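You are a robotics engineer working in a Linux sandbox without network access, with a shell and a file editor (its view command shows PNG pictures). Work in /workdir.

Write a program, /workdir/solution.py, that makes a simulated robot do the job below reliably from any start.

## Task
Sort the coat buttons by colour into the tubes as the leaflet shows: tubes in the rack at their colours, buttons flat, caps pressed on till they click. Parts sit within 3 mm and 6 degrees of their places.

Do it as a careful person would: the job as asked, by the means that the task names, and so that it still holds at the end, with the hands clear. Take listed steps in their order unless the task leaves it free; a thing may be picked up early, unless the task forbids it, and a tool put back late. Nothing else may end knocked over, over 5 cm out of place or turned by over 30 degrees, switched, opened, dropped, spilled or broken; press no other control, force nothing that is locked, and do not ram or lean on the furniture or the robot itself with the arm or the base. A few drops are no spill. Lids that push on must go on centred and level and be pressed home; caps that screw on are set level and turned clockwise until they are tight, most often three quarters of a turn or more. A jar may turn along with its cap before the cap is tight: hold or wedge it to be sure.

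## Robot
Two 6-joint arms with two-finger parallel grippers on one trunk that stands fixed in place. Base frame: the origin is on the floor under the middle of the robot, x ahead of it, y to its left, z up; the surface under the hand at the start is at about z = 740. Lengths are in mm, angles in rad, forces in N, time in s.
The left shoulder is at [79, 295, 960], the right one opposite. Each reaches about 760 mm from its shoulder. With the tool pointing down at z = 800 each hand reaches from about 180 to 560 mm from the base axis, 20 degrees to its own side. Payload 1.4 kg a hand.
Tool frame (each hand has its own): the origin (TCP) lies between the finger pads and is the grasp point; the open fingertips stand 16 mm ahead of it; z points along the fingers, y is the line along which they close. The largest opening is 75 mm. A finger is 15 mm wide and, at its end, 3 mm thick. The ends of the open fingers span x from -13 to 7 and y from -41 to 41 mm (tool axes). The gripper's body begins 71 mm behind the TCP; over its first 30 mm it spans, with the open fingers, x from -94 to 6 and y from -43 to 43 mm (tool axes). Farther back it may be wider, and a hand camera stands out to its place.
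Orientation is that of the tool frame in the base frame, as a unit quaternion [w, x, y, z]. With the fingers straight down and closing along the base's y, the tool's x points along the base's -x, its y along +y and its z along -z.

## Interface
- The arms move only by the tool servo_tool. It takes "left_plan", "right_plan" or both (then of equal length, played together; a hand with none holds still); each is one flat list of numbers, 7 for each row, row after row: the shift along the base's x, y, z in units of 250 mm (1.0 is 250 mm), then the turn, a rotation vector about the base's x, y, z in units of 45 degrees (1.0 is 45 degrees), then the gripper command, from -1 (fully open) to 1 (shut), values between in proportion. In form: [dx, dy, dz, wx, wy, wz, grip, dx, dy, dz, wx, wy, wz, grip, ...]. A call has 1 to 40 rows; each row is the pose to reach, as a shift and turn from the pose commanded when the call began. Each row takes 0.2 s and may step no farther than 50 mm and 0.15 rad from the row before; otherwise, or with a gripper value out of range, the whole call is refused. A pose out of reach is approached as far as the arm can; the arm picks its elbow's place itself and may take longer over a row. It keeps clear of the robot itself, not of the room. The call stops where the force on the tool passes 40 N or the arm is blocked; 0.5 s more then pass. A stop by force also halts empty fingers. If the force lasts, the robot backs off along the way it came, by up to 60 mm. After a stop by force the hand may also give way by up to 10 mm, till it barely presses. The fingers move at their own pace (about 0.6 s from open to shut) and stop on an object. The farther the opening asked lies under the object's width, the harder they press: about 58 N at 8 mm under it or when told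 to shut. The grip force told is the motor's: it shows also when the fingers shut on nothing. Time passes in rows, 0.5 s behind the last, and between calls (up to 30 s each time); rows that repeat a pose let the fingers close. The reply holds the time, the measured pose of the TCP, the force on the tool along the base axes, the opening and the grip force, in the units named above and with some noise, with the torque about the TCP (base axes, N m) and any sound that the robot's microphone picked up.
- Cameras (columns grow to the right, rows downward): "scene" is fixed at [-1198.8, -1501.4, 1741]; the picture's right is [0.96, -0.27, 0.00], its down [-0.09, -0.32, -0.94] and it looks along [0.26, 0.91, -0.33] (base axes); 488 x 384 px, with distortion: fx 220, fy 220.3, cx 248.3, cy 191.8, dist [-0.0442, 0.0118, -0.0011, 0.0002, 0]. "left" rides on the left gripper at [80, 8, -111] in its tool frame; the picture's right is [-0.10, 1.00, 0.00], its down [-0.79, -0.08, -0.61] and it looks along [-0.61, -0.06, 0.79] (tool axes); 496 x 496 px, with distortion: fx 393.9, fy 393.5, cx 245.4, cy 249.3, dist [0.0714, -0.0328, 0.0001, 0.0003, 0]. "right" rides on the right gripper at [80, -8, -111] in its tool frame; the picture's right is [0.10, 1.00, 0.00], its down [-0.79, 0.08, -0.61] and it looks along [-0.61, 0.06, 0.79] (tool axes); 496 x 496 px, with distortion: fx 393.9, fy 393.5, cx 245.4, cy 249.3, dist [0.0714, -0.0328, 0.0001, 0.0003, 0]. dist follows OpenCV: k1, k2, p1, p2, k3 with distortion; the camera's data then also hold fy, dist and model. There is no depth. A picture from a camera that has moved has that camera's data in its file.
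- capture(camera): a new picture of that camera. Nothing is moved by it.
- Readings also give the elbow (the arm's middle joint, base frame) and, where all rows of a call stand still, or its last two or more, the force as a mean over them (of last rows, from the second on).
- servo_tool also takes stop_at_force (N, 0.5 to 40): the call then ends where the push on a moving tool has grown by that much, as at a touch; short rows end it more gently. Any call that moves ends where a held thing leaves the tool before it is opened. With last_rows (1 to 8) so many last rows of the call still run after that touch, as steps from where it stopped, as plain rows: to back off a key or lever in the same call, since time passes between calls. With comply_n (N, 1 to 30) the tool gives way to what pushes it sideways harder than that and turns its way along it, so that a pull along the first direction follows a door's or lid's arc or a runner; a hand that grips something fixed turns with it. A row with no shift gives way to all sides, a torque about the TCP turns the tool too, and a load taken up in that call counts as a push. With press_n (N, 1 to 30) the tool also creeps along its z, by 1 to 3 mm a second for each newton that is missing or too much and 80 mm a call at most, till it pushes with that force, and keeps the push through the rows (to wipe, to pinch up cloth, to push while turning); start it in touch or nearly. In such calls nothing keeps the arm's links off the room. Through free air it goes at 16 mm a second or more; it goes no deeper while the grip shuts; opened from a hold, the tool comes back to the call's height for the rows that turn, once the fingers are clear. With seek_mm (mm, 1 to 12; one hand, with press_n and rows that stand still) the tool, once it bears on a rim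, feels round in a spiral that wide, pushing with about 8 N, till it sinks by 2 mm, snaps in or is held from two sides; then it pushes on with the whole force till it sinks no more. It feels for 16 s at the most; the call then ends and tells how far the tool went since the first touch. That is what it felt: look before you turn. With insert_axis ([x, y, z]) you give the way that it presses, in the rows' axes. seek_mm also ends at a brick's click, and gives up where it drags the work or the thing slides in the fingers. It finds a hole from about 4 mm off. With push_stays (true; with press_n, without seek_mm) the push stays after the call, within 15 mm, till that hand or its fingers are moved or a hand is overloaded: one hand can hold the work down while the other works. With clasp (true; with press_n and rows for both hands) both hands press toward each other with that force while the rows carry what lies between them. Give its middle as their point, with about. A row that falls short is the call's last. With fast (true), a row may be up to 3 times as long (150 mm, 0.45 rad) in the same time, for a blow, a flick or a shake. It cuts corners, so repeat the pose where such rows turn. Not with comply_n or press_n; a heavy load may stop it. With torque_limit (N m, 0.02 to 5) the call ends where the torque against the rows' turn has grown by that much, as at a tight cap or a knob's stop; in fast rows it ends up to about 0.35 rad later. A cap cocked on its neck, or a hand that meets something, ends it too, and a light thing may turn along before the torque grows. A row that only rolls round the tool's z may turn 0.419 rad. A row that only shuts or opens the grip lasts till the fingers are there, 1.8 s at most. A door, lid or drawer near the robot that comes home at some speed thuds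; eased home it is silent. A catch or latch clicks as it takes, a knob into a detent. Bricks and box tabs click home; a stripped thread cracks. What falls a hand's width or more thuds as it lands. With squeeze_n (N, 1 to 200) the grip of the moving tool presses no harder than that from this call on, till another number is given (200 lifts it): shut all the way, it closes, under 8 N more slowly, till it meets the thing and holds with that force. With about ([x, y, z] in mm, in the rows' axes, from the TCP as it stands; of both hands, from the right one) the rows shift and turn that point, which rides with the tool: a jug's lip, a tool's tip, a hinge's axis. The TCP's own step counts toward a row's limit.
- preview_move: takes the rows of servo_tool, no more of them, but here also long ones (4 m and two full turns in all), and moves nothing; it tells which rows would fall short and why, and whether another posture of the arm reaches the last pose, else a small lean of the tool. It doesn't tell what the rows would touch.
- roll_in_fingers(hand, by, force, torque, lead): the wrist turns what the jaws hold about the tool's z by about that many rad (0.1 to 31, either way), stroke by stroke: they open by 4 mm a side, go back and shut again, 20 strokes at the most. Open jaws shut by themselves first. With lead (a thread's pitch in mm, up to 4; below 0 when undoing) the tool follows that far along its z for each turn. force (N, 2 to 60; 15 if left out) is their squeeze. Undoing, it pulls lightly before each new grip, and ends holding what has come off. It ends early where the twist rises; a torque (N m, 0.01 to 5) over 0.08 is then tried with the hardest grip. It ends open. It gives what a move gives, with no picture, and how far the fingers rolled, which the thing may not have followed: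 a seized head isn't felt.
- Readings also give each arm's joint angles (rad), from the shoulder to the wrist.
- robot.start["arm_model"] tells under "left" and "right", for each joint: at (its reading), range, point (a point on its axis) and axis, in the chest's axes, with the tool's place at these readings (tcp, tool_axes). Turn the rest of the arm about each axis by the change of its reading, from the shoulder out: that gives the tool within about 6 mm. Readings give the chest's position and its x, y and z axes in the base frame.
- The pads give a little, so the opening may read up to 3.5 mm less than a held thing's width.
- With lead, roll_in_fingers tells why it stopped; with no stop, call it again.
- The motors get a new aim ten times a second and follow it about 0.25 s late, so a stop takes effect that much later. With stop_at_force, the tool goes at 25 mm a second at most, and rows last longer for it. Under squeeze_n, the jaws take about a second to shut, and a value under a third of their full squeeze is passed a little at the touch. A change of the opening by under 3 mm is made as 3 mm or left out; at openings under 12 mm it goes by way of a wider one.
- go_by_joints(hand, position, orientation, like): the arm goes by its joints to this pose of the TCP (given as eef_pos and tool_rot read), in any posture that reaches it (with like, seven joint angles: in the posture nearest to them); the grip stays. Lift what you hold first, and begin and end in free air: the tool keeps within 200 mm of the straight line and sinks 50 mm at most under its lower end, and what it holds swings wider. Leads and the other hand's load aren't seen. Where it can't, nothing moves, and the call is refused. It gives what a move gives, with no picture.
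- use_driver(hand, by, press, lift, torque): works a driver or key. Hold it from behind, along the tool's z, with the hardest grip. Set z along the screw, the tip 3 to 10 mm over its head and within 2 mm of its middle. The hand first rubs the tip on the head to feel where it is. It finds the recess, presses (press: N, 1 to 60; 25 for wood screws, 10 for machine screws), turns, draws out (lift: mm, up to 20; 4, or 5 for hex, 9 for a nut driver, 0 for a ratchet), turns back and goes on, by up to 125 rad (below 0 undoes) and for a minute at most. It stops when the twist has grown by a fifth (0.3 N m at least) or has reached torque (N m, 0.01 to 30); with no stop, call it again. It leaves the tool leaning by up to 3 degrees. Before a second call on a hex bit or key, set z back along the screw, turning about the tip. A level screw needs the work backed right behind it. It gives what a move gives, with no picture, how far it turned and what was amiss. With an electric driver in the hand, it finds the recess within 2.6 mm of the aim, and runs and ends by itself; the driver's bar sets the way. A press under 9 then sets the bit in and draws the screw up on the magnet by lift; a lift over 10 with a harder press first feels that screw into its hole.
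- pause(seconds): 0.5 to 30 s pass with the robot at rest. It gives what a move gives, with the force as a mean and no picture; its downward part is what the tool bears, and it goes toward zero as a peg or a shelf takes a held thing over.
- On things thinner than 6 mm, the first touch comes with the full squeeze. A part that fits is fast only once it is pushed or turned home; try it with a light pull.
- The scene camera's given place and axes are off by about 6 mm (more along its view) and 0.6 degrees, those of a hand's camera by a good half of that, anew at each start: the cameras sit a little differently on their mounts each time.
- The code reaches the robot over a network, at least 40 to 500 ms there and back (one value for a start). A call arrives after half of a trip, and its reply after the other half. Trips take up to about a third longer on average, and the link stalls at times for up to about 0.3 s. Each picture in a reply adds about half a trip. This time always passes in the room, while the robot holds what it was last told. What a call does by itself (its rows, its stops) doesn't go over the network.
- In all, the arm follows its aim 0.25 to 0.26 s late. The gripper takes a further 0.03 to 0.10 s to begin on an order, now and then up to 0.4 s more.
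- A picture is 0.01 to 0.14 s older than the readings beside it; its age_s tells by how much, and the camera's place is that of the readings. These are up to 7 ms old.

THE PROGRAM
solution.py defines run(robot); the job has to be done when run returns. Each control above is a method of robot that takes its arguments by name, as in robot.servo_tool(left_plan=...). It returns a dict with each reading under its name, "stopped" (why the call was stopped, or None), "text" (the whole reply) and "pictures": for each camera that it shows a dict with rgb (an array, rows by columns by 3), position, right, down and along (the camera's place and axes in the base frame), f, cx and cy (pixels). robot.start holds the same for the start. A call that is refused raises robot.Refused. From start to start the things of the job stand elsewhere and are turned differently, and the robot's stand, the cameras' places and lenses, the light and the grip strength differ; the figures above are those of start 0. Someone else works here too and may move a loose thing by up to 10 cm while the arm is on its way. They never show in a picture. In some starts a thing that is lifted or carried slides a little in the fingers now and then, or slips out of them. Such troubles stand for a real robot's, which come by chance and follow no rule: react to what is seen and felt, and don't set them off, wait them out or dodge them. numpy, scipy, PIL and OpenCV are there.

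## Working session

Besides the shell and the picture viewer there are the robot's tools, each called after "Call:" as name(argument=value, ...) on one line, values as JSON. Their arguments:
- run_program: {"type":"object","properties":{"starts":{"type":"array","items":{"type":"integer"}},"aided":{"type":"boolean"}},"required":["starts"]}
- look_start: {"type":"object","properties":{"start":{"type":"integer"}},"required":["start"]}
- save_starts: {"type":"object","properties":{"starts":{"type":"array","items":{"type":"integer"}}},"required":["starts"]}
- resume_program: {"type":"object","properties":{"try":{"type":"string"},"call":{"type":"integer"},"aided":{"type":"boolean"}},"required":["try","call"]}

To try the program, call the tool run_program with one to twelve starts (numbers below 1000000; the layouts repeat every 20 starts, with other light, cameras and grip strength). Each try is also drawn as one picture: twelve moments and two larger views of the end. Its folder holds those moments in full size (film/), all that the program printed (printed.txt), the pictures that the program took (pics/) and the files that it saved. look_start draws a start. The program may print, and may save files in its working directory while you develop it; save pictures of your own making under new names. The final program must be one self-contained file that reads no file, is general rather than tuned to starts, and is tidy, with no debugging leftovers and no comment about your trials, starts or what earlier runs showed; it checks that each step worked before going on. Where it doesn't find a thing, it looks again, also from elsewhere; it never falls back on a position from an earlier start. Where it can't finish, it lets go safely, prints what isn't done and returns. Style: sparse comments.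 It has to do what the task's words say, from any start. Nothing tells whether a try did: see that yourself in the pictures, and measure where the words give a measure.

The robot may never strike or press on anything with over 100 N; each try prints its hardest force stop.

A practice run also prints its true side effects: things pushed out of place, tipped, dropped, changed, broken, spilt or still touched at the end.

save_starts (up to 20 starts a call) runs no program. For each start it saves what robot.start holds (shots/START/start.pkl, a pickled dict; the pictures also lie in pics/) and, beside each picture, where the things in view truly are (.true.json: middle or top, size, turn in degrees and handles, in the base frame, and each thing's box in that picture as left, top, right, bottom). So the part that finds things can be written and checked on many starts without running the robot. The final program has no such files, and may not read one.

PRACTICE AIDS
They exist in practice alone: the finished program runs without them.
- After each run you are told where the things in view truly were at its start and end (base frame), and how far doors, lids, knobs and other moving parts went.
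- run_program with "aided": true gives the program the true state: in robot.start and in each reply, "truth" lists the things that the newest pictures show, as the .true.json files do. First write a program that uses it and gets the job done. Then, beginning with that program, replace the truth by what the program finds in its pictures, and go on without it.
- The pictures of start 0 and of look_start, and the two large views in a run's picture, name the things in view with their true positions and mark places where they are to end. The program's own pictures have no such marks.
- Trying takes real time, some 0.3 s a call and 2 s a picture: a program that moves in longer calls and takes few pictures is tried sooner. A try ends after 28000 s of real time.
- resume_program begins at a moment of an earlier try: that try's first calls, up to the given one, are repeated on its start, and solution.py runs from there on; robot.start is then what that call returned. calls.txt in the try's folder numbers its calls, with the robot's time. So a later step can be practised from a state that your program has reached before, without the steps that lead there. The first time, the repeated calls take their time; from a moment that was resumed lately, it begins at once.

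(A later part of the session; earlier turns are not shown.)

```bash
cd /workdir && wc -l src/*.py && cat src/a_geom.py src/b_view.py
```

```text
  100 src/a_geom.py
  245 src/b_view.py
  124 src/c_parts.py
  316 src/d_hand.py
  502 src/e_job.py
 1287 total
"""Sort coat buttons into tubes by colour: tubes into the rack, buttons in, caps pressed on.

The joint readings are some degrees off, so each arm is calibrated against the rack as its camera
sees it, and every grasp and release is aimed from a close picture.
"""
import cv2
import numpy as np
from scipy.spatial.transform import Rotation

UP = np.array([0.0, 0.0, 1.0])
COLOURS = ("blue", "yellow", "pink", "cream")  # the leaflet's order, also along the rack
BUTTON_COUNT = dict(blue=3, yellow=3, pink=3, cream=2)

TABLE_Z, TRAY_Z, RACK_Z = 740.0, 744.0, 764.0
HOLE_DEPTH, TUBE_FLOOR, CAP_DEPTH = 12.0, 4.0, 8.7
CARRY_Z = 835.0  # aimed at this height, a load clears capped tubes though the arm sags
RACK_HALF = (140.0, 40.0)
HOLES = {c: np.array([u, 6.0, 0.0]) for c, u in zip(COLOURS, (-99.0, -33.0, 33.0, 99.0))}
LABEL_HALF, LABEL_BACK = 19.0, -22.0

MAX_OPENING = 75.0
TIP = np.array([6.0, 0.0, 16.0])  # the fingertips' corner on the camera's side, tool frame
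DOWN = np.diag([-1.0, 1.0, -1.0])


class Trouble(Exception):
    """A step that did not work out."""


def rot(v):
    return cv2.Rodrigues(np.asarray(v, float))[0]


def rotvec(R):
    return Rotation.from_matrix(R).as_rotvec()


def norm(v):
    return float(np.linalg.norm(v))


def wrap(a):
    return (a + np.pi) % (2 * np.pi) - np.pi


def attitude(heading, pitch):
    """Tool axes with the jaws level and the fingers pitched from straight down toward the heading."""
    return rot(UP * heading) @ rot([0, -pitch, 0]) @ DOWN


def heading_of(R):
    return np.arctan2(-R[0, 1], R[1, 1])


def pitch_of(R):
    return np.arctan2(-R[2, 0], -R[2, 2])


class Chain:
    """Nominal kinematics of one arm."""

    JOINTS = [0, 1, 3, 4, 5, 6]

    def __init__(self, model, chest):
        self.rest = np.array(model["at"])[self.JOINTS]
        self.limits = np.array(model["range"])[self.JOINTS]
        self.points = np.array(model["point"])[self.JOINTS] + chest
        axes = np.array(model["axis"])[self.JOINTS]
        self.axes = axes / np.linalg.norm(axes, axis=1)[:, None]
        self.tcp = np.array(model["tcp"]) + chest
        self.tool = Rotation.from_matrix(np.array(model["tool_axes"]).T).as_matrix()
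        self.shoulder = self.points[0]

    def forward(self, q):
        """Tool position and axes, and the Jacobian."""
        R, t = np.eye(3), np.zeros(3)
        points, axes = np.empty((6, 3)), np.empty((6, 3))
        for i in range(6):
            points[i], axes[i] = R @ self.points[i] + t, R @ self.axes[i]
            R = R @ rot(self.axes[i] * (q[i] - self.rest[i]))
            t = points[i] - R @ self.points[i]
        p = R @ self.tcp + t
        return p, R @ self.tool, np.vstack([np.cross(axes, p - points).T, axes.T])

    def inverse(self, p, R, q, forward=None):
        """Joint angles near q that give this pose, or None."""
        weight = np.array([1, 1, 1, 200, 200, 200.0])
        for _ in range(40):
            p1, R1, J = (forward or self.forward)(q)
            error = np.r_[p - p1, rotvec(R @ R1.T)] * weight
            if norm(error) < 0.02:
                return q
            J = J * weight[:, None]
            step = np.linalg.solve(J.T @ J + 10 * np.eye(6), J.T @ error)
            moved = np.clip(q + step * min(1, 0.5 / np.abs(step).max()), *self.limits.T)
            if norm(moved - q) < 1e-6:
                break
            q = moved
        return None


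def finger_hulls(width):
    """Convex pieces of the fingers and the gripper's body, in the tool frame."""
    levels = [[(6, 16, 2.2), (-3, 16, 2.2)], [(6.3, -2, 5.5), (-17, -2, 5.5)],
              [(7, -52, 28), (-62, -52, 28)], [(7, -74, 28), (-94, -74, 28)]]
    hulls = [np.array([(x, side * (width / 2 + k * thick), z) for x, z, thick in a + b for k in (0, 1)])
             for side in (1, -1) for a, b in zip(levels, levels[1:])]
    return hulls + [np.array([(x, y, z) for x in (7, -94) for y in (-46, 46) for z in (-64, -95)])]


def sample(image, uv):
    """The image's values at these pixel positions."""
    flat = np.asarray(uv, np.float32).reshape(-1, 2)
    grid = np.pad(flat, ((0, -len(flat) % 256), (0, 0))).reshape(-1, 256, 2)
    out = cv2.remap(image, grid, None, cv2.INTER_LINEAR, borderValue=0)
    return out.reshape(-1, *image.shape[2:])[:len(flat)].reshape(*uv.shape[:-1], *image.shape[2:])


class View:
    """A picture with the camera's place and a mask of what the gripper leaves free."""

    def __init__(self, picture, white):
        self.K = np.array([[picture["f"], 0, picture["cx"]],
                           [0, picture.get("fy", picture["f"]), picture["cy"]], [0, 0, 1]])
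        self.dist = np.array(picture.get("dist", np.zeros(5)), float)
        self.rgb = np.asarray(picture["rgb"], np.float32)
        self.white = white
        self.image = cv2.GaussianBlur(self.rgb, (0, 0), 0.7) / np.float32(white)
        self.free = np.zeros(self.rgb.shape[:2], np.uint8)
        self.free[2:-2, 2:-2] = 1
        self.p, self.R = np.zeros(3), np.eye(3)

    def depth(self, points):
        return (points - self.p) @ self.R[:, 2]

    def project(self, points):
        local = (np.asarray(points, float) - self.p) @ self.R
        z = np.maximum(local[..., 2], 1)
        x, y = local[..., 0] / z, local[..., 1] / z
        r2 = np.minimum(x * x + y * y, 1.5)
        k1, k2, p1, p2, k3 = self.dist
        gain = 1 + r2 * (k1 + r2 * (k2 + r2 * k3))
        u = x * gain + 2 * p1 * x * y + p2 * (r2 + 2 * x * x)
        v = y * gain + 2 * p2 * x * y + p1 * (r2 + 2 * y * y)
        uv = np.stack([u * self.K[0, 0] + self.K[0, 2], v * self.K[1, 1] + self.K[1, 2]], -1)
        return np.clip(uv, -5000, 5000)

    def rays(self, uv):
        flat = cv2.undistortPoints(np.asarray(uv, float).reshape(-1, 1, 2), self.K, self.dist).reshape(-1, 2)
        return np.c_[flat, np.ones(len(flat))] @ self.R.T

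    def without(self, hulls, margin):
        """The free mask less the outlines of these convex point sets."""
        covered = np.zeros_like(self.free)
        for hull in hulls:
            hull = hull[self.depth(hull) > 10]
            if len(hull) > 2:
                cv2.fillConvexPoly(covered, cv2.convexHull(np.round(self.project(hull)).astype(np.int32)), 1)
        disc = cv2.getStructuringElement(cv2.MORPH_ELLIPSE, (2 * margin + 1,) * 2)
        return self.free * (cv2.dilate(covered, disc) == 0)

    def top_down(self, origin, size, pitch, z):
        """The picture as laid on the level plane at z, and where it is valid."""
        x, y = np.meshgrid(*[origin[i] + np.arange(size[i]) * pitch for i in (0, 1)])
        points = np.stack([x, y, np.full_like(x, z)], -1)
        uv = self.project(points)
        return sample(self.image, uv), (sample(self.free, uv) > 0) & (self.depth(points) > 20)


class Fit:
    """Pose of an edge model in a picture, refined from a guess with the covariance `prior`.

    `model(eye)` gives edge points and tangents in the thing's frame, as seen from `eye` in that frame.
    """

    def __init__(self, view, model, t0, R0, prior, start=3.0, free=None, faint=0.8):
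        free = view.free if free is None else free
        stiffness = np.linalg.inv(prior)
        x = np.zeros(6)
        scales = [s for s in (14, 10, 7, 5, 3.5, 2.5, 1.7, 1.2) if s <= start] + [1.0, 0.8, 0.8]
        for scale in scales:
            t, R = t0 + x[:3], rot(x[3:]) @ R0
            points, tangents = model((view.p - t) @ R)
            arms = points @ R.T
            uv = view.project(arms + t)
            along = view.project(arms + t + 0.2 * tangents @ R.T) - uv
            normal = np.c_[along[:, 1], -along[:, 0]] / (np.linalg.norm(along, axis=1)[:, None] + 1e-9)
            shift = np.stack([((view.project(arms + t + 0.1 * e) - uv) * normal).sum(1) * 10 for e in np.eye(3)], 1)
            J = np.c_[shift, np.cross(arms, shift)]
            offset, strength, seen = self.find_edges(view, free, uv, normal, scale)
            seen &= view.depth(arms + t) > 30
            trust = np.clip(strength / faint, 0, 1) ** 2 * seen
            step = np.zeros(6)
            for _ in range(5):
                w = trust / (1 + ((offset - J @ step) / (0.6 * scale)) ** 2) ** 2 / (1.5 * scale) ** 2
                info = J.T @ (J * w[:, None])
                step = np.linalg.solve(info + stiffness, J.T @ (w * offset) - stiffness @ x)
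            x = x + step
        self.t, self.R, self.x = t0 + x[:3], rot(x[3:]) @ R0, x
        self.info, self.cov = info, np.linalg.inv(info + stiffness)
        self.uv, self.residual, self.visible = uv + normal * offset[:, None], offset - J @ step, seen
        self.on_edge = seen & (trust > 0.2) & (np.abs(self.residual) < 1.0)
        self.count = int(self.on_edge.sum())
        self.share = self.count / max(1, seen.sum())
        self.seen = seen.mean()

    @staticmethod
    def find_edges(view, free, uv, normal, scale):
        step = 0.5 if scale < 3 else 1.0
        k = int(np.ceil((2.5 * scale + 2) / step))
        s = np.arange(-k, k + 1) * step
        line = uv[:, None] + normal[:, None] * s[None, :, None]
        ok = sample(free, line) > 0
        slope = np.linalg.norm(np.gradient(np.sqrt(sample(view.image, line) + 5), step, axis=1), axis=2)
        rows = np.arange(len(uv))
        i = np.clip((slope * ok * np.exp(-0.5 * (s / (1.5 * scale + 0.5)) ** 2)).argmax(1), 1, len(s) - 2)
        for _ in range(3):
            here = slope[rows, i]
            i = np.clip(i + (slope[rows, i + 1] > here) - (slope[rows, i - 1] > here), 1, len(s) - 2)
        a, b, c = slope[rows, i - 1], slope[rows, i], slope[rows, i + 1]
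        offset = s[i] + step * np.clip(0.5 * (a - c) / np.minimum(a - 2 * b + c, -1e-6), -1, 1)
        near = int(2 / step)
        return offset, b * ok[rows, i], ok[:, k - near:k + near + 1].all(1)


def spread(*sigmas):
    return np.diag(np.array(sigmas, float) ** 2)


def segment(a, b, step):
    a, b = np.array(a, float), np.array(b, float)
    n = max(2, int(norm(b - a) / step))
    return a + (np.arange(n)[:, None] + 0.5) / n * (b - a), np.tile((b - a) / norm(b - a), (n, 1))


def circle(radius, z, angles):
    c, s = np.cos(angles), np.sin(angles)
    return np.c_[radius * c, radius * s, z + 0 * c], np.c_[-s, c, 0 * c]


def joined(pieces):
    return np.vstack([p[0] for p in pieces]), np.vstack([p[1] for p in pieces])


def rack_edges():
    a, b = RACK_HALF
    corners = [(-a, b, 0), (a, b, 0), (a, -b, 0), (-a, -b, 0), (-a, b, 0)]
    pieces = [segment(p, q, 3) for p, q in zip(corners, corners[1:])]
    for u, _, _ in HOLES.values():
        left, right = u - LABEL_HALF, u + LABEL_HALF
        corners = [(left, -b, 0), (left, LABEL_BACK, 0), (right, LABEL_BACK, 0), (right, -b, 0)]
        pieces += [segment(p, q, 2) for p, q in zip(corners, corners[1:])]
    return joined(pieces)


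RACK_EDGES = rack_edges()


def rack_model(eye):
    pieces = [RACK_EDGES]
    for hole in HOLES.values():
        away = np.arctan2(*(hole - eye)[1::-1])
        for radius, z, half in ((20, 0, 180), (18.4, -1.6, 80)):
            points, tangents = circle(radius, z, away + np.radians(np.arange(-half, half, 8.0)))
            pieces.append((points + hole, tangents))
    return joined(pieces)


def search_rack(view):
    """Rough place and turn of the rack: its wood and labels matched in a top-down map."""
    pitch, reach = 3.0, 168.0
    origin = np.array([130.0, -380.0]) - reach
    image, valid = view.top_down(origin, (295, 366), pitch, RACK_Z)
    r, g, b = np.moveaxis(image, -1, 0)
    total = r + g + b + 30
    rg, gb = (r - g) / total, (g - b) / total
    wood = (rg > 0.035) & (gb > 0.03) & (r > 60)
    blue, yellow, pink = rg + gb < -0.12, (gb > 0.08) & (rg <= 0.035), (rg > 0.06) & (gb < 0)
    maps = [np.float32(m & valid) for m in (wood, blue, yellow, pink, ~(wood | blue | yellow | pink))]
    x, y = np.meshgrid(*[np.arange(-reach, reach + 1, pitch)] * 2)
    best = (-np.inf, None, None)
    for yaw in np.radians(np.arange(0, 360, 5)):
        u, v = x * np.cos(yaw) + y * np.sin(yaw), y * np.cos(yaw) - x * np.sin(yaw)
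        inside = 1.0 * ((abs(u) < RACK_HALF[0]) & (abs(v) < RACK_HALF[1]))
        around = ((abs(u) < RACK_HALF[0] + 15) & (abs(v) < RACK_HALF[1] + 15)) - inside
        labels = [inside * (abs(u - h[0]) < LABEL_HALF) * (v < LABEL_BACK) for h in HOLES.values()]
        kernels = [inside - around - 1.5 * sum(labels), 3 * labels[0], 3 * labels[1], 3 * labels[2],
                   2 * labels[3] - inside]
        score = sum(cv2.matchTemplate(m, np.float32(k), cv2.TM_CCORR) for m, k in zip(maps, kernels))
        _, top, _, at = cv2.minMaxLoc(score)
        if top > best[0]:
            best = (top, np.r_[origin + reach + np.array(at) * pitch, RACK_Z], yaw)
    return best[0] * pitch ** 2 / (4 * RACK_HALF[0] * RACK_HALF[1]), best[1], best[2]


def fit_rack_widely(view, t, yaw, free=None):
    """The best rack fit from several guesses of the camera's tilt and distance."""
    guesses = [(np.zeros(3), 1.0)] + [(0.07 * np.array([np.cos(a), np.sin(a), 0]), k)
                                      for a in np.arange(4) * np.pi / 2 for k in (0.95, 1.05)]
    best = None
    for tilt, k in guesses:
        fit = Fit(view, rack_model, view.p + (t - view.p) * k, rot(tilt) @ rot(UP * yaw),
                  spread(25, 25, 25, 0.08, 0.08, 0.08), start=10, free=free)
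        if best is None or fit.count > best.count:
            best = fit
        if best.share > 0.93:
            break
    return best


def table_white(view):
    """The camera's colour cast, from the grey that fills most of the picture."""
    pixels = view.rgb[view.free > 0]
    pixels = pixels[(pixels.min(1) > 70) & (pixels.max(1) < 245)]
    tint = pixels / pixels.mean(1, keepdims=True)
    tint = tint[np.abs(tint - 1).max(1) < 0.2]
    if len(tint) < 2000:
        return np.ones(3)
    white = np.median(tint, 0)
    for _ in range(5):
        white = np.median(tint[np.argsort(np.abs(tint - white).sum(1))[:len(tint) // 3]], 0)
    return white


def fingertip_pixel(view, guess, outward):
    """Where a fingertip's dark outline ends against the table, to a part of a pixel; or None."""
    grey = view.rgb.mean(2)
    across = np.array([-outward[1], outward[0]])
    a, b = np.meshgrid(np.arange(-32, 32, 0.25), np.arange(-32, 40, 0.25))
    patch = sample(grey, guess + a[..., None] * across - b[..., None] * outward)
    dark, bright = np.percentile(patch, 4), np.median(patch[:40])
    if bright < dark + 35:
        return None
    _, labels = cv2.connectedComponents(np.uint8(patch < (dark + bright) / 2))
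    base = labels[-1][labels[-1] > 0]
    if not len(base):
        return None
    finger = labels == np.bincount(base).argmax()
    widths = finger.sum(1) / 4
    top = int(np.argmax(widths >= 3.5))
    if top < 8 or top + 24 >= len(widths) or not 5 < widths[top + 16] < 16:
        return None
    middle = a[top + 6:top + 12][finger[top + 6:top + 12]].mean()
    return guess + middle * across - b[top, 0] * outward
```

```bash
cd /workdir && cat src/c_parts.py src/d_hand.py
```

```text
class Kind:
    """A round part. Arcs are (radius, height, from, to), in degrees from the side that faces the eye."""

    def __init__(self, name, profile, least, arcs, paint, grip_height, squeeze, solid=True):
        self.name, self.profile, self.solid = name, np.array(profile, float), solid
        self.radius, self.height = self.profile.max(0)
        self.least, self.arcs, self.paint = least, arcs, paint
        self.grip_height, self.squeeze = grip_height, squeeze

    @staticmethod
    def sweep(arcs, eye):
        facing = np.arctan2(eye[1], eye[0])
        return [circle(r, z, facing + np.radians(np.arange(a, b, 5.0) + 2.5)) for r, z, a, b in arcs]

    def edges(self, eye):
        pieces = self.sweep(self.arcs, eye)
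        if self.solid:
            angles = np.radians(np.arange(0, 360, 4.0))
            r, z = self.profile.T
            toward = eye[0] * np.cos(angles) + eye[1] * np.sin(angles)
            k = ((r - toward[:, None]) / np.maximum(eye[2] - z, 1)).argmax(1)
            pieces.append(circle(r[k], z[k], angles))
        return joined(pieces)

    def hull(self, t, R):
        return joined([circle(r, z, np.arange(24) * np.pi / 12) for r, z in self.profile])[0] @ R.T + t


BUTTON = Kind("button", [(12.3, 0.2), (13.62, 1.52), (14, 3.2), (13.13, 5.28), (11.5, 6)], least=0.75,
              arcs=[], paint=[(8, 5, 0, 360), (12, 5.5, 0, 360), (14, 3.5, -60, 60)], grip_height=2.8, squeeze=30)
TUBE = Kind("tube", [(18, 0), (18, 38)], least=0.6,
            arcs=[(18, 37.6, 70, 290), (15.05, 37.5, 0, 360), (18.05, 13.55, -80, 80), (18.15, 20.4, -80, 80),
                  (18, 20.4, 100, 260), (18, 0.65, -80, 80)],
            paint=[(18.1, 17, -50, 50)], grip_height=24, squeeze=15, solid=False)
CAP = Kind("cap", [(21.2, 0.4), (21.4, 12.8), (19.3, 15)], least=0.72,
           arcs=[(21.4, 12.9, -70, 70), (19.4, 15, -80, 80)],
           paint=[(10, 15, 0, 360), (20.4, 14, -90, 90), (21.5, 9, -60, 60)], grip_height=5, squeeze=20)


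def seated_tube_edges(eye):
    return joined(Kind.sweep(TUBE.arcs[:-1], eye))


def outline_scores(view, kind, places):
    """How well the picture's edges run along those of such a part, stood at each of these places: 0 to 1."""
    blur = max(0.6, 0.5 * view.K[0, 0] / norm(view.p - places.mean(0)))
    image = cv2.GaussianBlur(np.sqrt(view.image + 5), (0, 0), blur)
    gx, gy = (cv2.Sobel(image, cv2.CV_32F, *d, scale=blur / 8) for d in ((1, 0), (0, 1)))
    c, s = (gx * gx - gy * gy).sum(2), 2 * (gx * gy).sum(2)
    free = np.float32(view.free)
    field = np.dstack([c * free / (np.hypot(c, s) + 0.01), s * free / (np.hypot(c, s) + 0.01), free])
    facing = (view.p - places) @ [1, 1j, 0]
    facing /= np.abs(facing) + 1e-9
    points, tangents = (a[::3] for a in kind.edges(np.array([100.0, 0, 130])))
    total = seen = 0
    for point, tangent in zip(points, tangents):
        spot, along = facing * complex(*point[:2]), facing * complex(*tangent[:2])
        spot = places + np.c_[spot.real, spot.imag, np.full(len(places), point[2])]
        uv = view.project(spot)
        along = (view.project(spot + 0.3 * np.c_[along.real, along.imag, 0 * along.real]) - uv) @ [1, 1j]
        wave = -(along / (np.abs(along) + 1e-9)) ** 2
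        found = sample(field, uv)
        total, seen = total + found[:, 0] * wave.real + found[:, 1] * wave.imag, seen + found[:, 2]
    return total / np.maximum(seen, 0.8 * len(points))


class Part:
    """A part with the middle of its foot at t and its axes R."""

    def __init__(self, kind, colour, t, R=np.eye(3)):
        self.kind, self.colour, self.t, self.R = kind, colour, t, R
        self.sure = False  # from afar, yellow and cream look alike

    def may_be(self, colour):
        return colour == self.colour or (not self.sure and {colour, self.colour} == {"yellow", "cream"})

    def __str__(self):
        return f"{self.colour} {self.kind.name}"


def tint_of(view, kind, t, R=np.eye(3)):
    """Hue in degrees and saturation where the part's colour shows best; gloss whitens the rest."""
    uv = view.project(joined(kind.sweep(kind.paint, (view.p - t) @ R))[0] @ R.T + t)
    paint = sample(view.image, uv)[sample(view.free, uv) > 0] + 3
    if len(paint) < 8:
        return 0.0, 0.0
    saturation = 1 - paint.min(1) / paint.max(1)
    best = np.median(paint[saturation >= np.percentile(saturation, 70)], 0)
    return tuple(cv2.cvtColor(np.float32([[best]]), cv2.COLOR_RGB2HSV)[0, 0, :2])


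def colour_of(view, kind, t, R=np.eye(3)):
    hue, saturation = tint_of(view, kind, t, R)
    if 205 < hue < 260 and saturation > 0.3:
        return "blue"
    if hue > 305 and saturation > 0.25:
        return "pink"
    if 15 < hue < 85 and saturation > 0.07:
        return "yellow" if saturation > 0.39 else "cream"
    return None


def find_parts(view, kind, middle, reach, base=TRAY_Z, height_error=2.0):
    """Parts of one kind that stand upright about this place, the clearest first."""
    close = reach < 60
    pitch, least = (1.0, kind.least - 0.12) if close else (1.5, kind.least)
    x, y = np.meshgrid(*[middle[i] + np.arange(-reach, reach, pitch) for i in (0, 1)])
    places = np.stack([x, y, np.full_like(x, base)], -1)
    uv = view.project(places)
    shown = (sample(view.free, uv) > 0) | close
    scores = np.zeros(x.shape, np.float32)
    if shown.any():
        scores[shown] = outline_scores(view, kind, places[shown])
    peaks = np.argwhere((scores == cv2.dilate(scores, np.ones((int(24 / pitch) + 1,) * 2))) & (scores > least))
    parts = []
    for j, i in sorted(peaks, key=lambda at: -scores[tuple(at)]):
        fit = Fit(view, kind.edges, places[j, i], np.eye(3), spread(3, 3, height_error, 0.005, 0.005, 0.001), start=2.5)
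        colour = colour_of(view, kind, fit.t)
        dbg('cand', kind=kind.name, score=scores[j, i], share=fit.share, seen=fit.seen, t=fit.t, tint=tint_of(view, kind, fit.t), colour=colour, dist=norm(view.p - fit.t))  #dbg
        if colour and fit.seen > 0.6 and fit.share > (0.33 if kind.solid else 0.58):
            parts.append(Part(kind, colour, fit.t))
    return parts


class Calibration:
    """Kalman filter over both arms' errors and the rack's place."""

    # joint zeros, joint gains, sag, base play, tool shift, camera turn, stand tilt and height
    SIGMA = np.array([0.04] * 6 + [0.006] * 6 + [0.002, 0.002, 0.01, 0.015] + [0.0008]
                     + [1.5] * 3 + [0.006] * 3 + [0.002, 0.002, 2.0])
    N = len(SIGMA)

    def __init__(self):
        self.x = np.zeros(2 * self.N + 3)
        self.x[[16, 16 + self.N]] = 0.0026
        self.P = spread(*self.SIGMA, *self.SIGMA, 1, 1, 1)

    def errors(self, hand, x=None):
        return (self.x if x is None else x)[hand.index * self.N:(hand.index + 1) * self.N]

    def rack(self, x=None):
        x = self.x if x is None else x
        return np.array([x[-3], x[-2], RACK_Z]), rot(UP * x[-1])

    def forget_rack(self, t, yaw):
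        self.x[-3:] = t[0], t[1], yaw
        self.P[-3:], self.P[:, -3:] = 0, 0
        self.P[-3:, -3:] = spread(40, 40, 0.15)

    def predict(self, hand, view):
        """Where the rack should appear in this view's frame, and how that depends on the state."""
        def apparent(x):
            p, R = hand.camera(view.q, view.play, self.errors(hand, x))
            t, Q = self.rack(x)
            back = view.R @ R.T
            return view.p + back @ (t - p), back @ Q

        t, R = apparent(self.x)
        H = np.zeros((6, len(self.x)))
        for i in [*range(hand.index * self.N, (hand.index + 1) * self.N), -3, -2, -1]:
            x = self.x.copy()
            x[i] += 1e-4
            t1, R1 = apparent(x)
            H[:, i] = np.r_[t1 - t, rotvec(R1 @ R.T)] / 1e-4
        return t, R, H

    def update(self, hand, view, fit):
        self.P[-3:, -3:] += spread(0.1, 0.1, 0.0005)
        noise = np.linalg.inv(fit.info + np.linalg.inv(spread(50, 50, 50, 0.3, 0.3, 0.3)))
        noise += spread(0.5, 0.5, 0.4, 0.004, 0.004, 0.003)
        before = self.x.copy()
        for _ in range(2):
            t, R, H = self.predict(hand, view)
            surprise = np.r_[fit.t - t, rotvec(fit.R @ R.T)] + H @ (self.x - before)
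            gain = self.P @ H.T @ np.linalg.inv(H @ self.P @ H.T + noise)
            self.x = before + gain @ surprise
        self.P = self.P - gain @ H @ self.P
        self.P = (self.P + self.P.T) / 2


class Hand:
    """One arm. Poses given to it and told by it are the true ones, as far as the calibration knows."""

    MIDDLE = np.array([0, 0.6, 1.2, 1.1, 1.57, 0])
    PLAY = 0.0026
    SLACK = np.array([1.6, 6, 5, 4, 2.4, 2.8]) / 1000  # a joint moves only once its aim leads by more
    STIFFNESS = np.array([80, 80, 80, 10, 10, 10]) * 1000.0  # N mm / rad
    WEIGHT = np.array([1, 1, 0.6, 30, 30, 30])
    DAMPING = spread(40, 40, 40, 20, 20, 10)

    def __init__(self, robot, name, calibration):
        start = robot.start
        self.robot, self.name, self.calibration = robot, name, calibration
        self.index, self.side = (0, 1) if name == "left" else (1, -1)
        self.chain = Chain(start["arm_model"][name], np.array(start["chest position"], float))
        self.q = self.q_aim = self.q_goal = self.chain.rest
        self.play = 0.0  # where the base joint stands in its play, -1 to 1
        self.grip = -1.0
        self.white = np.ones(3)
        p, R = self.chain.tcp, self.chain.tool
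        self.aim, self.aim_known = (p, R), True
        self.heard = ""
        eye, axes = self.told_camera(start["pictures"][name])
        self.told_mount = (eye - p) @ R, R.T @ axes
        self.mount_shift, self.mount_shifts = np.zeros(3), []
        self.calibrated = self.parked = False
        self.held = None  # a part, placed in the tool frame
        self.source = None  # the pose in which it was taken
        self.read(start)

    @staticmethod
    def told_camera(picture):
        axes = np.array([picture["right"], picture["down"], picture["along"]], float).T
        return np.array(picture["position"], float), Rotation.from_matrix(axes).as_matrix()

    def forward(self, q, play=0.0, e=None):
        e = self.calibration.errors(self) if e is None else e
        levers = self.chain.forward(q)[2][2, 1:5] / np.array([60, 100, 200, 200])
        dq = e[:6] + e[6:12] * (q - self.MIDDLE) - np.r_[-e[16] * play, e[12:16] * levers, 0]
        p, R, J = self.chain.forward(q + dq)
        tilt = rot([e[23], e[24], 0])
        return self.chain.shoulder + tilt @ (p + R @ e[17:20] - self.chain.shoulder) + UP * e[25], tilt @ R, J

    def camera(self, q, play, e=None):
        e = self.calibration.errors(self) if e is None else e
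        p, R, _ = self.forward(q, play, e)
        eye, axes = self.told_mount
        turn = rot(e[20:23])
        return p + R @ (TIP + turn @ (eye + self.mount_shift - TIP)), R @ turn @ axes

    def pose(self):
        return self.forward(self.q, self.play)[:2]

    def solve(self, p, R, q=None):
        return self.chain.inverse(p, R, self.q if q is None else q, self.forward)

    def bearing(self, p):
        return np.arctan2(*(p - self.chain.shoulder)[1::-1])

    def guess(self, p):
        return self.MIDDLE + np.r_[-self.side * self.bearing(p), np.zeros(5)]

    def posture(self, p, R, elbow=0.5):
        """Joint angles for this pose with room to spare, or None."""
        q = self.solve(p, R, self.guess(p))
        low, high = self.chain.limits.T
        if q is None or q[2] < elbow or (q < low + 0.08).any() or (q > high - 0.08).any():
            return None
        p, R, _ = self.chain.forward(q)
        eye = p + R @ self.told_mount[0]
        return q if eye[0] > 212 or eye[2] > 885 else None  # else the camera meets the shoulders' bar

    def rows(self, aims):
        p0, R0 = self.aim
        plan = [float(v) for p, R in aims for v in (*(p - p0) / 250, *rotvec(R @ R0.T) / (np.pi / 4), self.grip)]
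        return {self.name + "_plan": plan}

    def can_follow(self, postures):
        """Whether the robot would let the arm through these postures."""
        try:
            reply = self.robot.preview_move(**self.rows([self.chain.forward(q)[:2] for q in postures]))
        except self.robot.Refused:
            return False
        dbg('print', text='    preview ' + reply['text'][:150]) if 'fall short' in reply['text'] else None  #dbg
        return not any("fall short" in key for key in reply)

    def note(self, p, R):
        q = self.chain.inverse(p, R, self.q)
        q = self.joints if q is None else q
        self.play = float(np.clip(self.play - (q[0] - self.q[0]) / self.PLAY, -1, 1))
        self.q = q

    def read(self, reply):
        self.reply = reply
        self.joints = np.array(reply[self.name + "_joint angles"])[Chain.JOINTS]
        w, x, y, z = reply[self.name + "_tool_rot"]
        self.note(np.array(reply[self.name + "_eef_pos"], float), Rotation.from_quat([x, y, z, w]).as_matrix())
        self.width = reply[self.name + "_width"]
        self.heard += str(reply.get("heard", ""))
        self.force = np.array(reply[self.name + "_contact_force"], float)

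    def send(self, aims, **options):
        """Play aims, given as readings, one a row; tells why the call was stopped, or None."""
        for first in range(0, len(aims), 40):
            self.read(self.robot.servo_tool(**self.rows(aims[first:first + 40]), **options))
            self.aim = aims[first:first + 40][-1]
            stopped = self.reply["stopped"]
            if stopped or any("out of reach" in key for key in self.reply):
                dbg('print', text='OUT ' + str([v for k, v in self.reply.items() if 'out of reach' in k]))  #dbg
                self.q_aim = self.q_goal = self.q
                self.aim, self.aim_known = self.chain.forward(self.q)[:2], False
                return stopped or "out of reach"
        return None

    def renew_aim(self):
        """Rows count from the robot's aim, which is only roughly known after a stop: set it outright."""
        p, R = self.aim
        x, y, z, w = Rotation.from_matrix(R).as_quat()
        try:
            self.read(self.robot.go_by_joints(hand=self.name, position=list(p), orientation=[w, x, y, z],
                                              like=list(self.reply[self.name + "_joint angles"])))
            self.aim_known = not self.reply["stopped"]
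        except self.robot.Refused:
            pass

    def drive(self, targets, stride=40.0, rest=0, **options):
        """Lead the joints' aims through these angles."""
        aims = []
        for q in targets:
            (p0, R0, _), (p1, R1, _) = self.chain.forward(self.q_aim), self.chain.forward(q)
            n = int(np.ceil(max(norm(p1 - p0) / stride, norm(rotvec(R1 @ R0.T)) * 360 / stride,
                                np.abs(q - self.q_aim).max() * 200 / stride, 0.1)))
            aims += [self.chain.forward(self.q_aim + k / n * (q - self.q_aim))[:2] for k in range(1, n + 1)]
            self.q_aim = q
        return self.send(aims + aims[-1:] * rest, **options)

    def move(self, *waypoints, **options):
        """Go through free air by way of these poses, to within some millimetres."""
        targets = []
        for p1, R1 in waypoints:
            p0, R0, _ = self.forward(self.q_goal)
            turn = rotvec(R1 @ R0.T)
            n = int(norm(p1 - p0) / 75) + 1
            for k in np.arange(1, n + 1) / n:
                q = self.solve(p0 + k * (p1 - p0), rot(k * turn) @ R0, self.q_goal)
                if q is not None:
                    self.q_goal = q
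                    targets.append(q)
            if q is None:
                self.q_goal = self.q_aim
                raise Trouble("a pose is out of reach")
        return self.drive(targets, **options)

    def step(self, p, R, stride=8.0):
        """A short move that also takes up what the joints' friction has left of the last one."""
        q = self.solve(p, R, self.q_goal)
        if q is None:
            raise Trouble("a pose is out of reach")
        p0, R0, _ = self.forward(self.q_goal)
        p1, R1, J = self.forward(self.q, self.play)
        J, miss = J * self.WEIGHT[:, None], np.r_[p0 - p1, rotvec(R0 @ R1.T)] * self.WEIGHT
        change = q - self.q_goal + np.linalg.solve(J.T @ J + self.DAMPING, J.T @ miss)
        way = np.sign(change)
        slack = np.maximum(0, self.SLACK - way * (self.q_aim - self.joints))
        change += way * slack * np.minimum(1, np.linalg.norm(J, axis=0) * np.abs(change) / 1.5)
        self.q_goal = q
        return self.drive([self.q_aim + change], stride)

    def settle(self, p, R, within=0.7, height=1.5, tries=10):
        """Step until the readings agree with the pose; tells whether they do."""
        for attempt in range(tries + 1):
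            miss = p - self.pose()[0]
            if norm(miss[:2]) < within and abs(miss[2]) < height:
                return True
            if attempt == tries or self.step(p, R):
                return False

    def lead(self):
        """How far the aim lies beyond the tool."""
        return self.aim[0] - self.chain.forward(self.q)[0]

    def shift(self, by, **options):
        """Move the aim, whatever the tool does."""
        q = self.chain.inverse(self.aim[0] + by, self.aim[1], self.q_aim)
        if q is None:
            raise Trouble("a pose is out of reach")
        self.q_goal = self.q_goal + q - self.q_aim
        return self.drive([q], stride=8.0, **options)

    def yielding(self, q, force):
        """How far the joints' aims must lead for the fingertips to push with this force."""
        _, R, J = self.chain.forward(q)
        return force @ (J[:3] + np.cross(J[3:].T, R @ TIP).T) / self.STIFFNESS

    def bearing_down(self):
        """The downward push, friction included, that the aim's lead stands for."""
        give = self.chain.forward(self.q)[2][2] @ self.yielding(self.q, UP)
        return -self.lead()[2] / give

    def relax(self):
        """Take the aim back to the tool, so that it presses no more."""
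        self.q_goal = self.q
        return self.drive([self.q], stride=12.0)

    def set_jaws(self, width):
        self.grip = float(np.clip(1 - 2 * width / MAX_OPENING, -1, 1))

    def jaws(self, width, rows=3, **options):
        self.set_jaws(width)
        return self.send([self.aim] * rows, **options)

    def look(self):
        picture = self.robot.capture(camera=self.name)["pictures"][self.name]
        eye, axes = self.told_camera(picture)
        R = axes @ self.told_mount[1].T
        self.note(eye - R @ self.told_mount[0], R)
        view = View(picture, self.white)
        view.q, view.play = self.q, self.play
        self.place_view(view)
        p, R = view.tool
        margin = 3 if self.mount_shift.any() else 16
        view.free = view.without([hull @ R.T + p for hull in finger_hulls(self.width)], margin)
        dbg('view', hand=self, view=view)  #dbg
        return view

    def place_view(self, view):
        view.p, view.R = self.camera(view.q, view.play)
        view.tool = self.forward(view.q, view.play)[:2]

    def find_fingertips(self, view):
        """Correct the camera's place on the gripper from where the open fingertips show."""
        p, R = view.tool
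        tips, rows, targets = [], [], []
        for side in (1, -1):
            tip = p + R @ (TIP + [0, side * (self.width / 2 + 1.1), 0])
            guess = view.project(tip)
            outward = guess - view.project(tip - 10 * R[:, 2] + side * R[:, 1])
            pixel = fingertip_pixel(view, guess, outward / norm(outward))
            if pixel is None:
                return False
            ray = view.rays(pixel)[0]
            across = np.eye(3) - np.outer(ray, ray) / (ray @ ray)
            rows.append(across)
            targets.append(across @ (tip - view.p))
        shift, miss = np.linalg.lstsq(np.vstack(rows), np.concatenate(targets), rcond=None)[:2]
        if norm(shift) > 14 or miss[0] > 1.0:
            return False
        self.mount_shifts.append(self.mount_shift + shift @ R)
        self.mount_shift = np.median(self.mount_shifts, 0)
        self.place_view(view)
        return True

    def viewpoint(self, target, distance, pitch, swing=0.0, above=0.36):
        """The pose whose camera has the target at this distance, `above` rad over the picture's middle."""
        eye, axes = self.told_mount
        R = attitude(self.bearing(target) + swing, pitch)
        ray = R @ axes @ np.array([0, -np.sin(above), np.cos(above)])
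        return target - distance * ray - R @ eye, R
```

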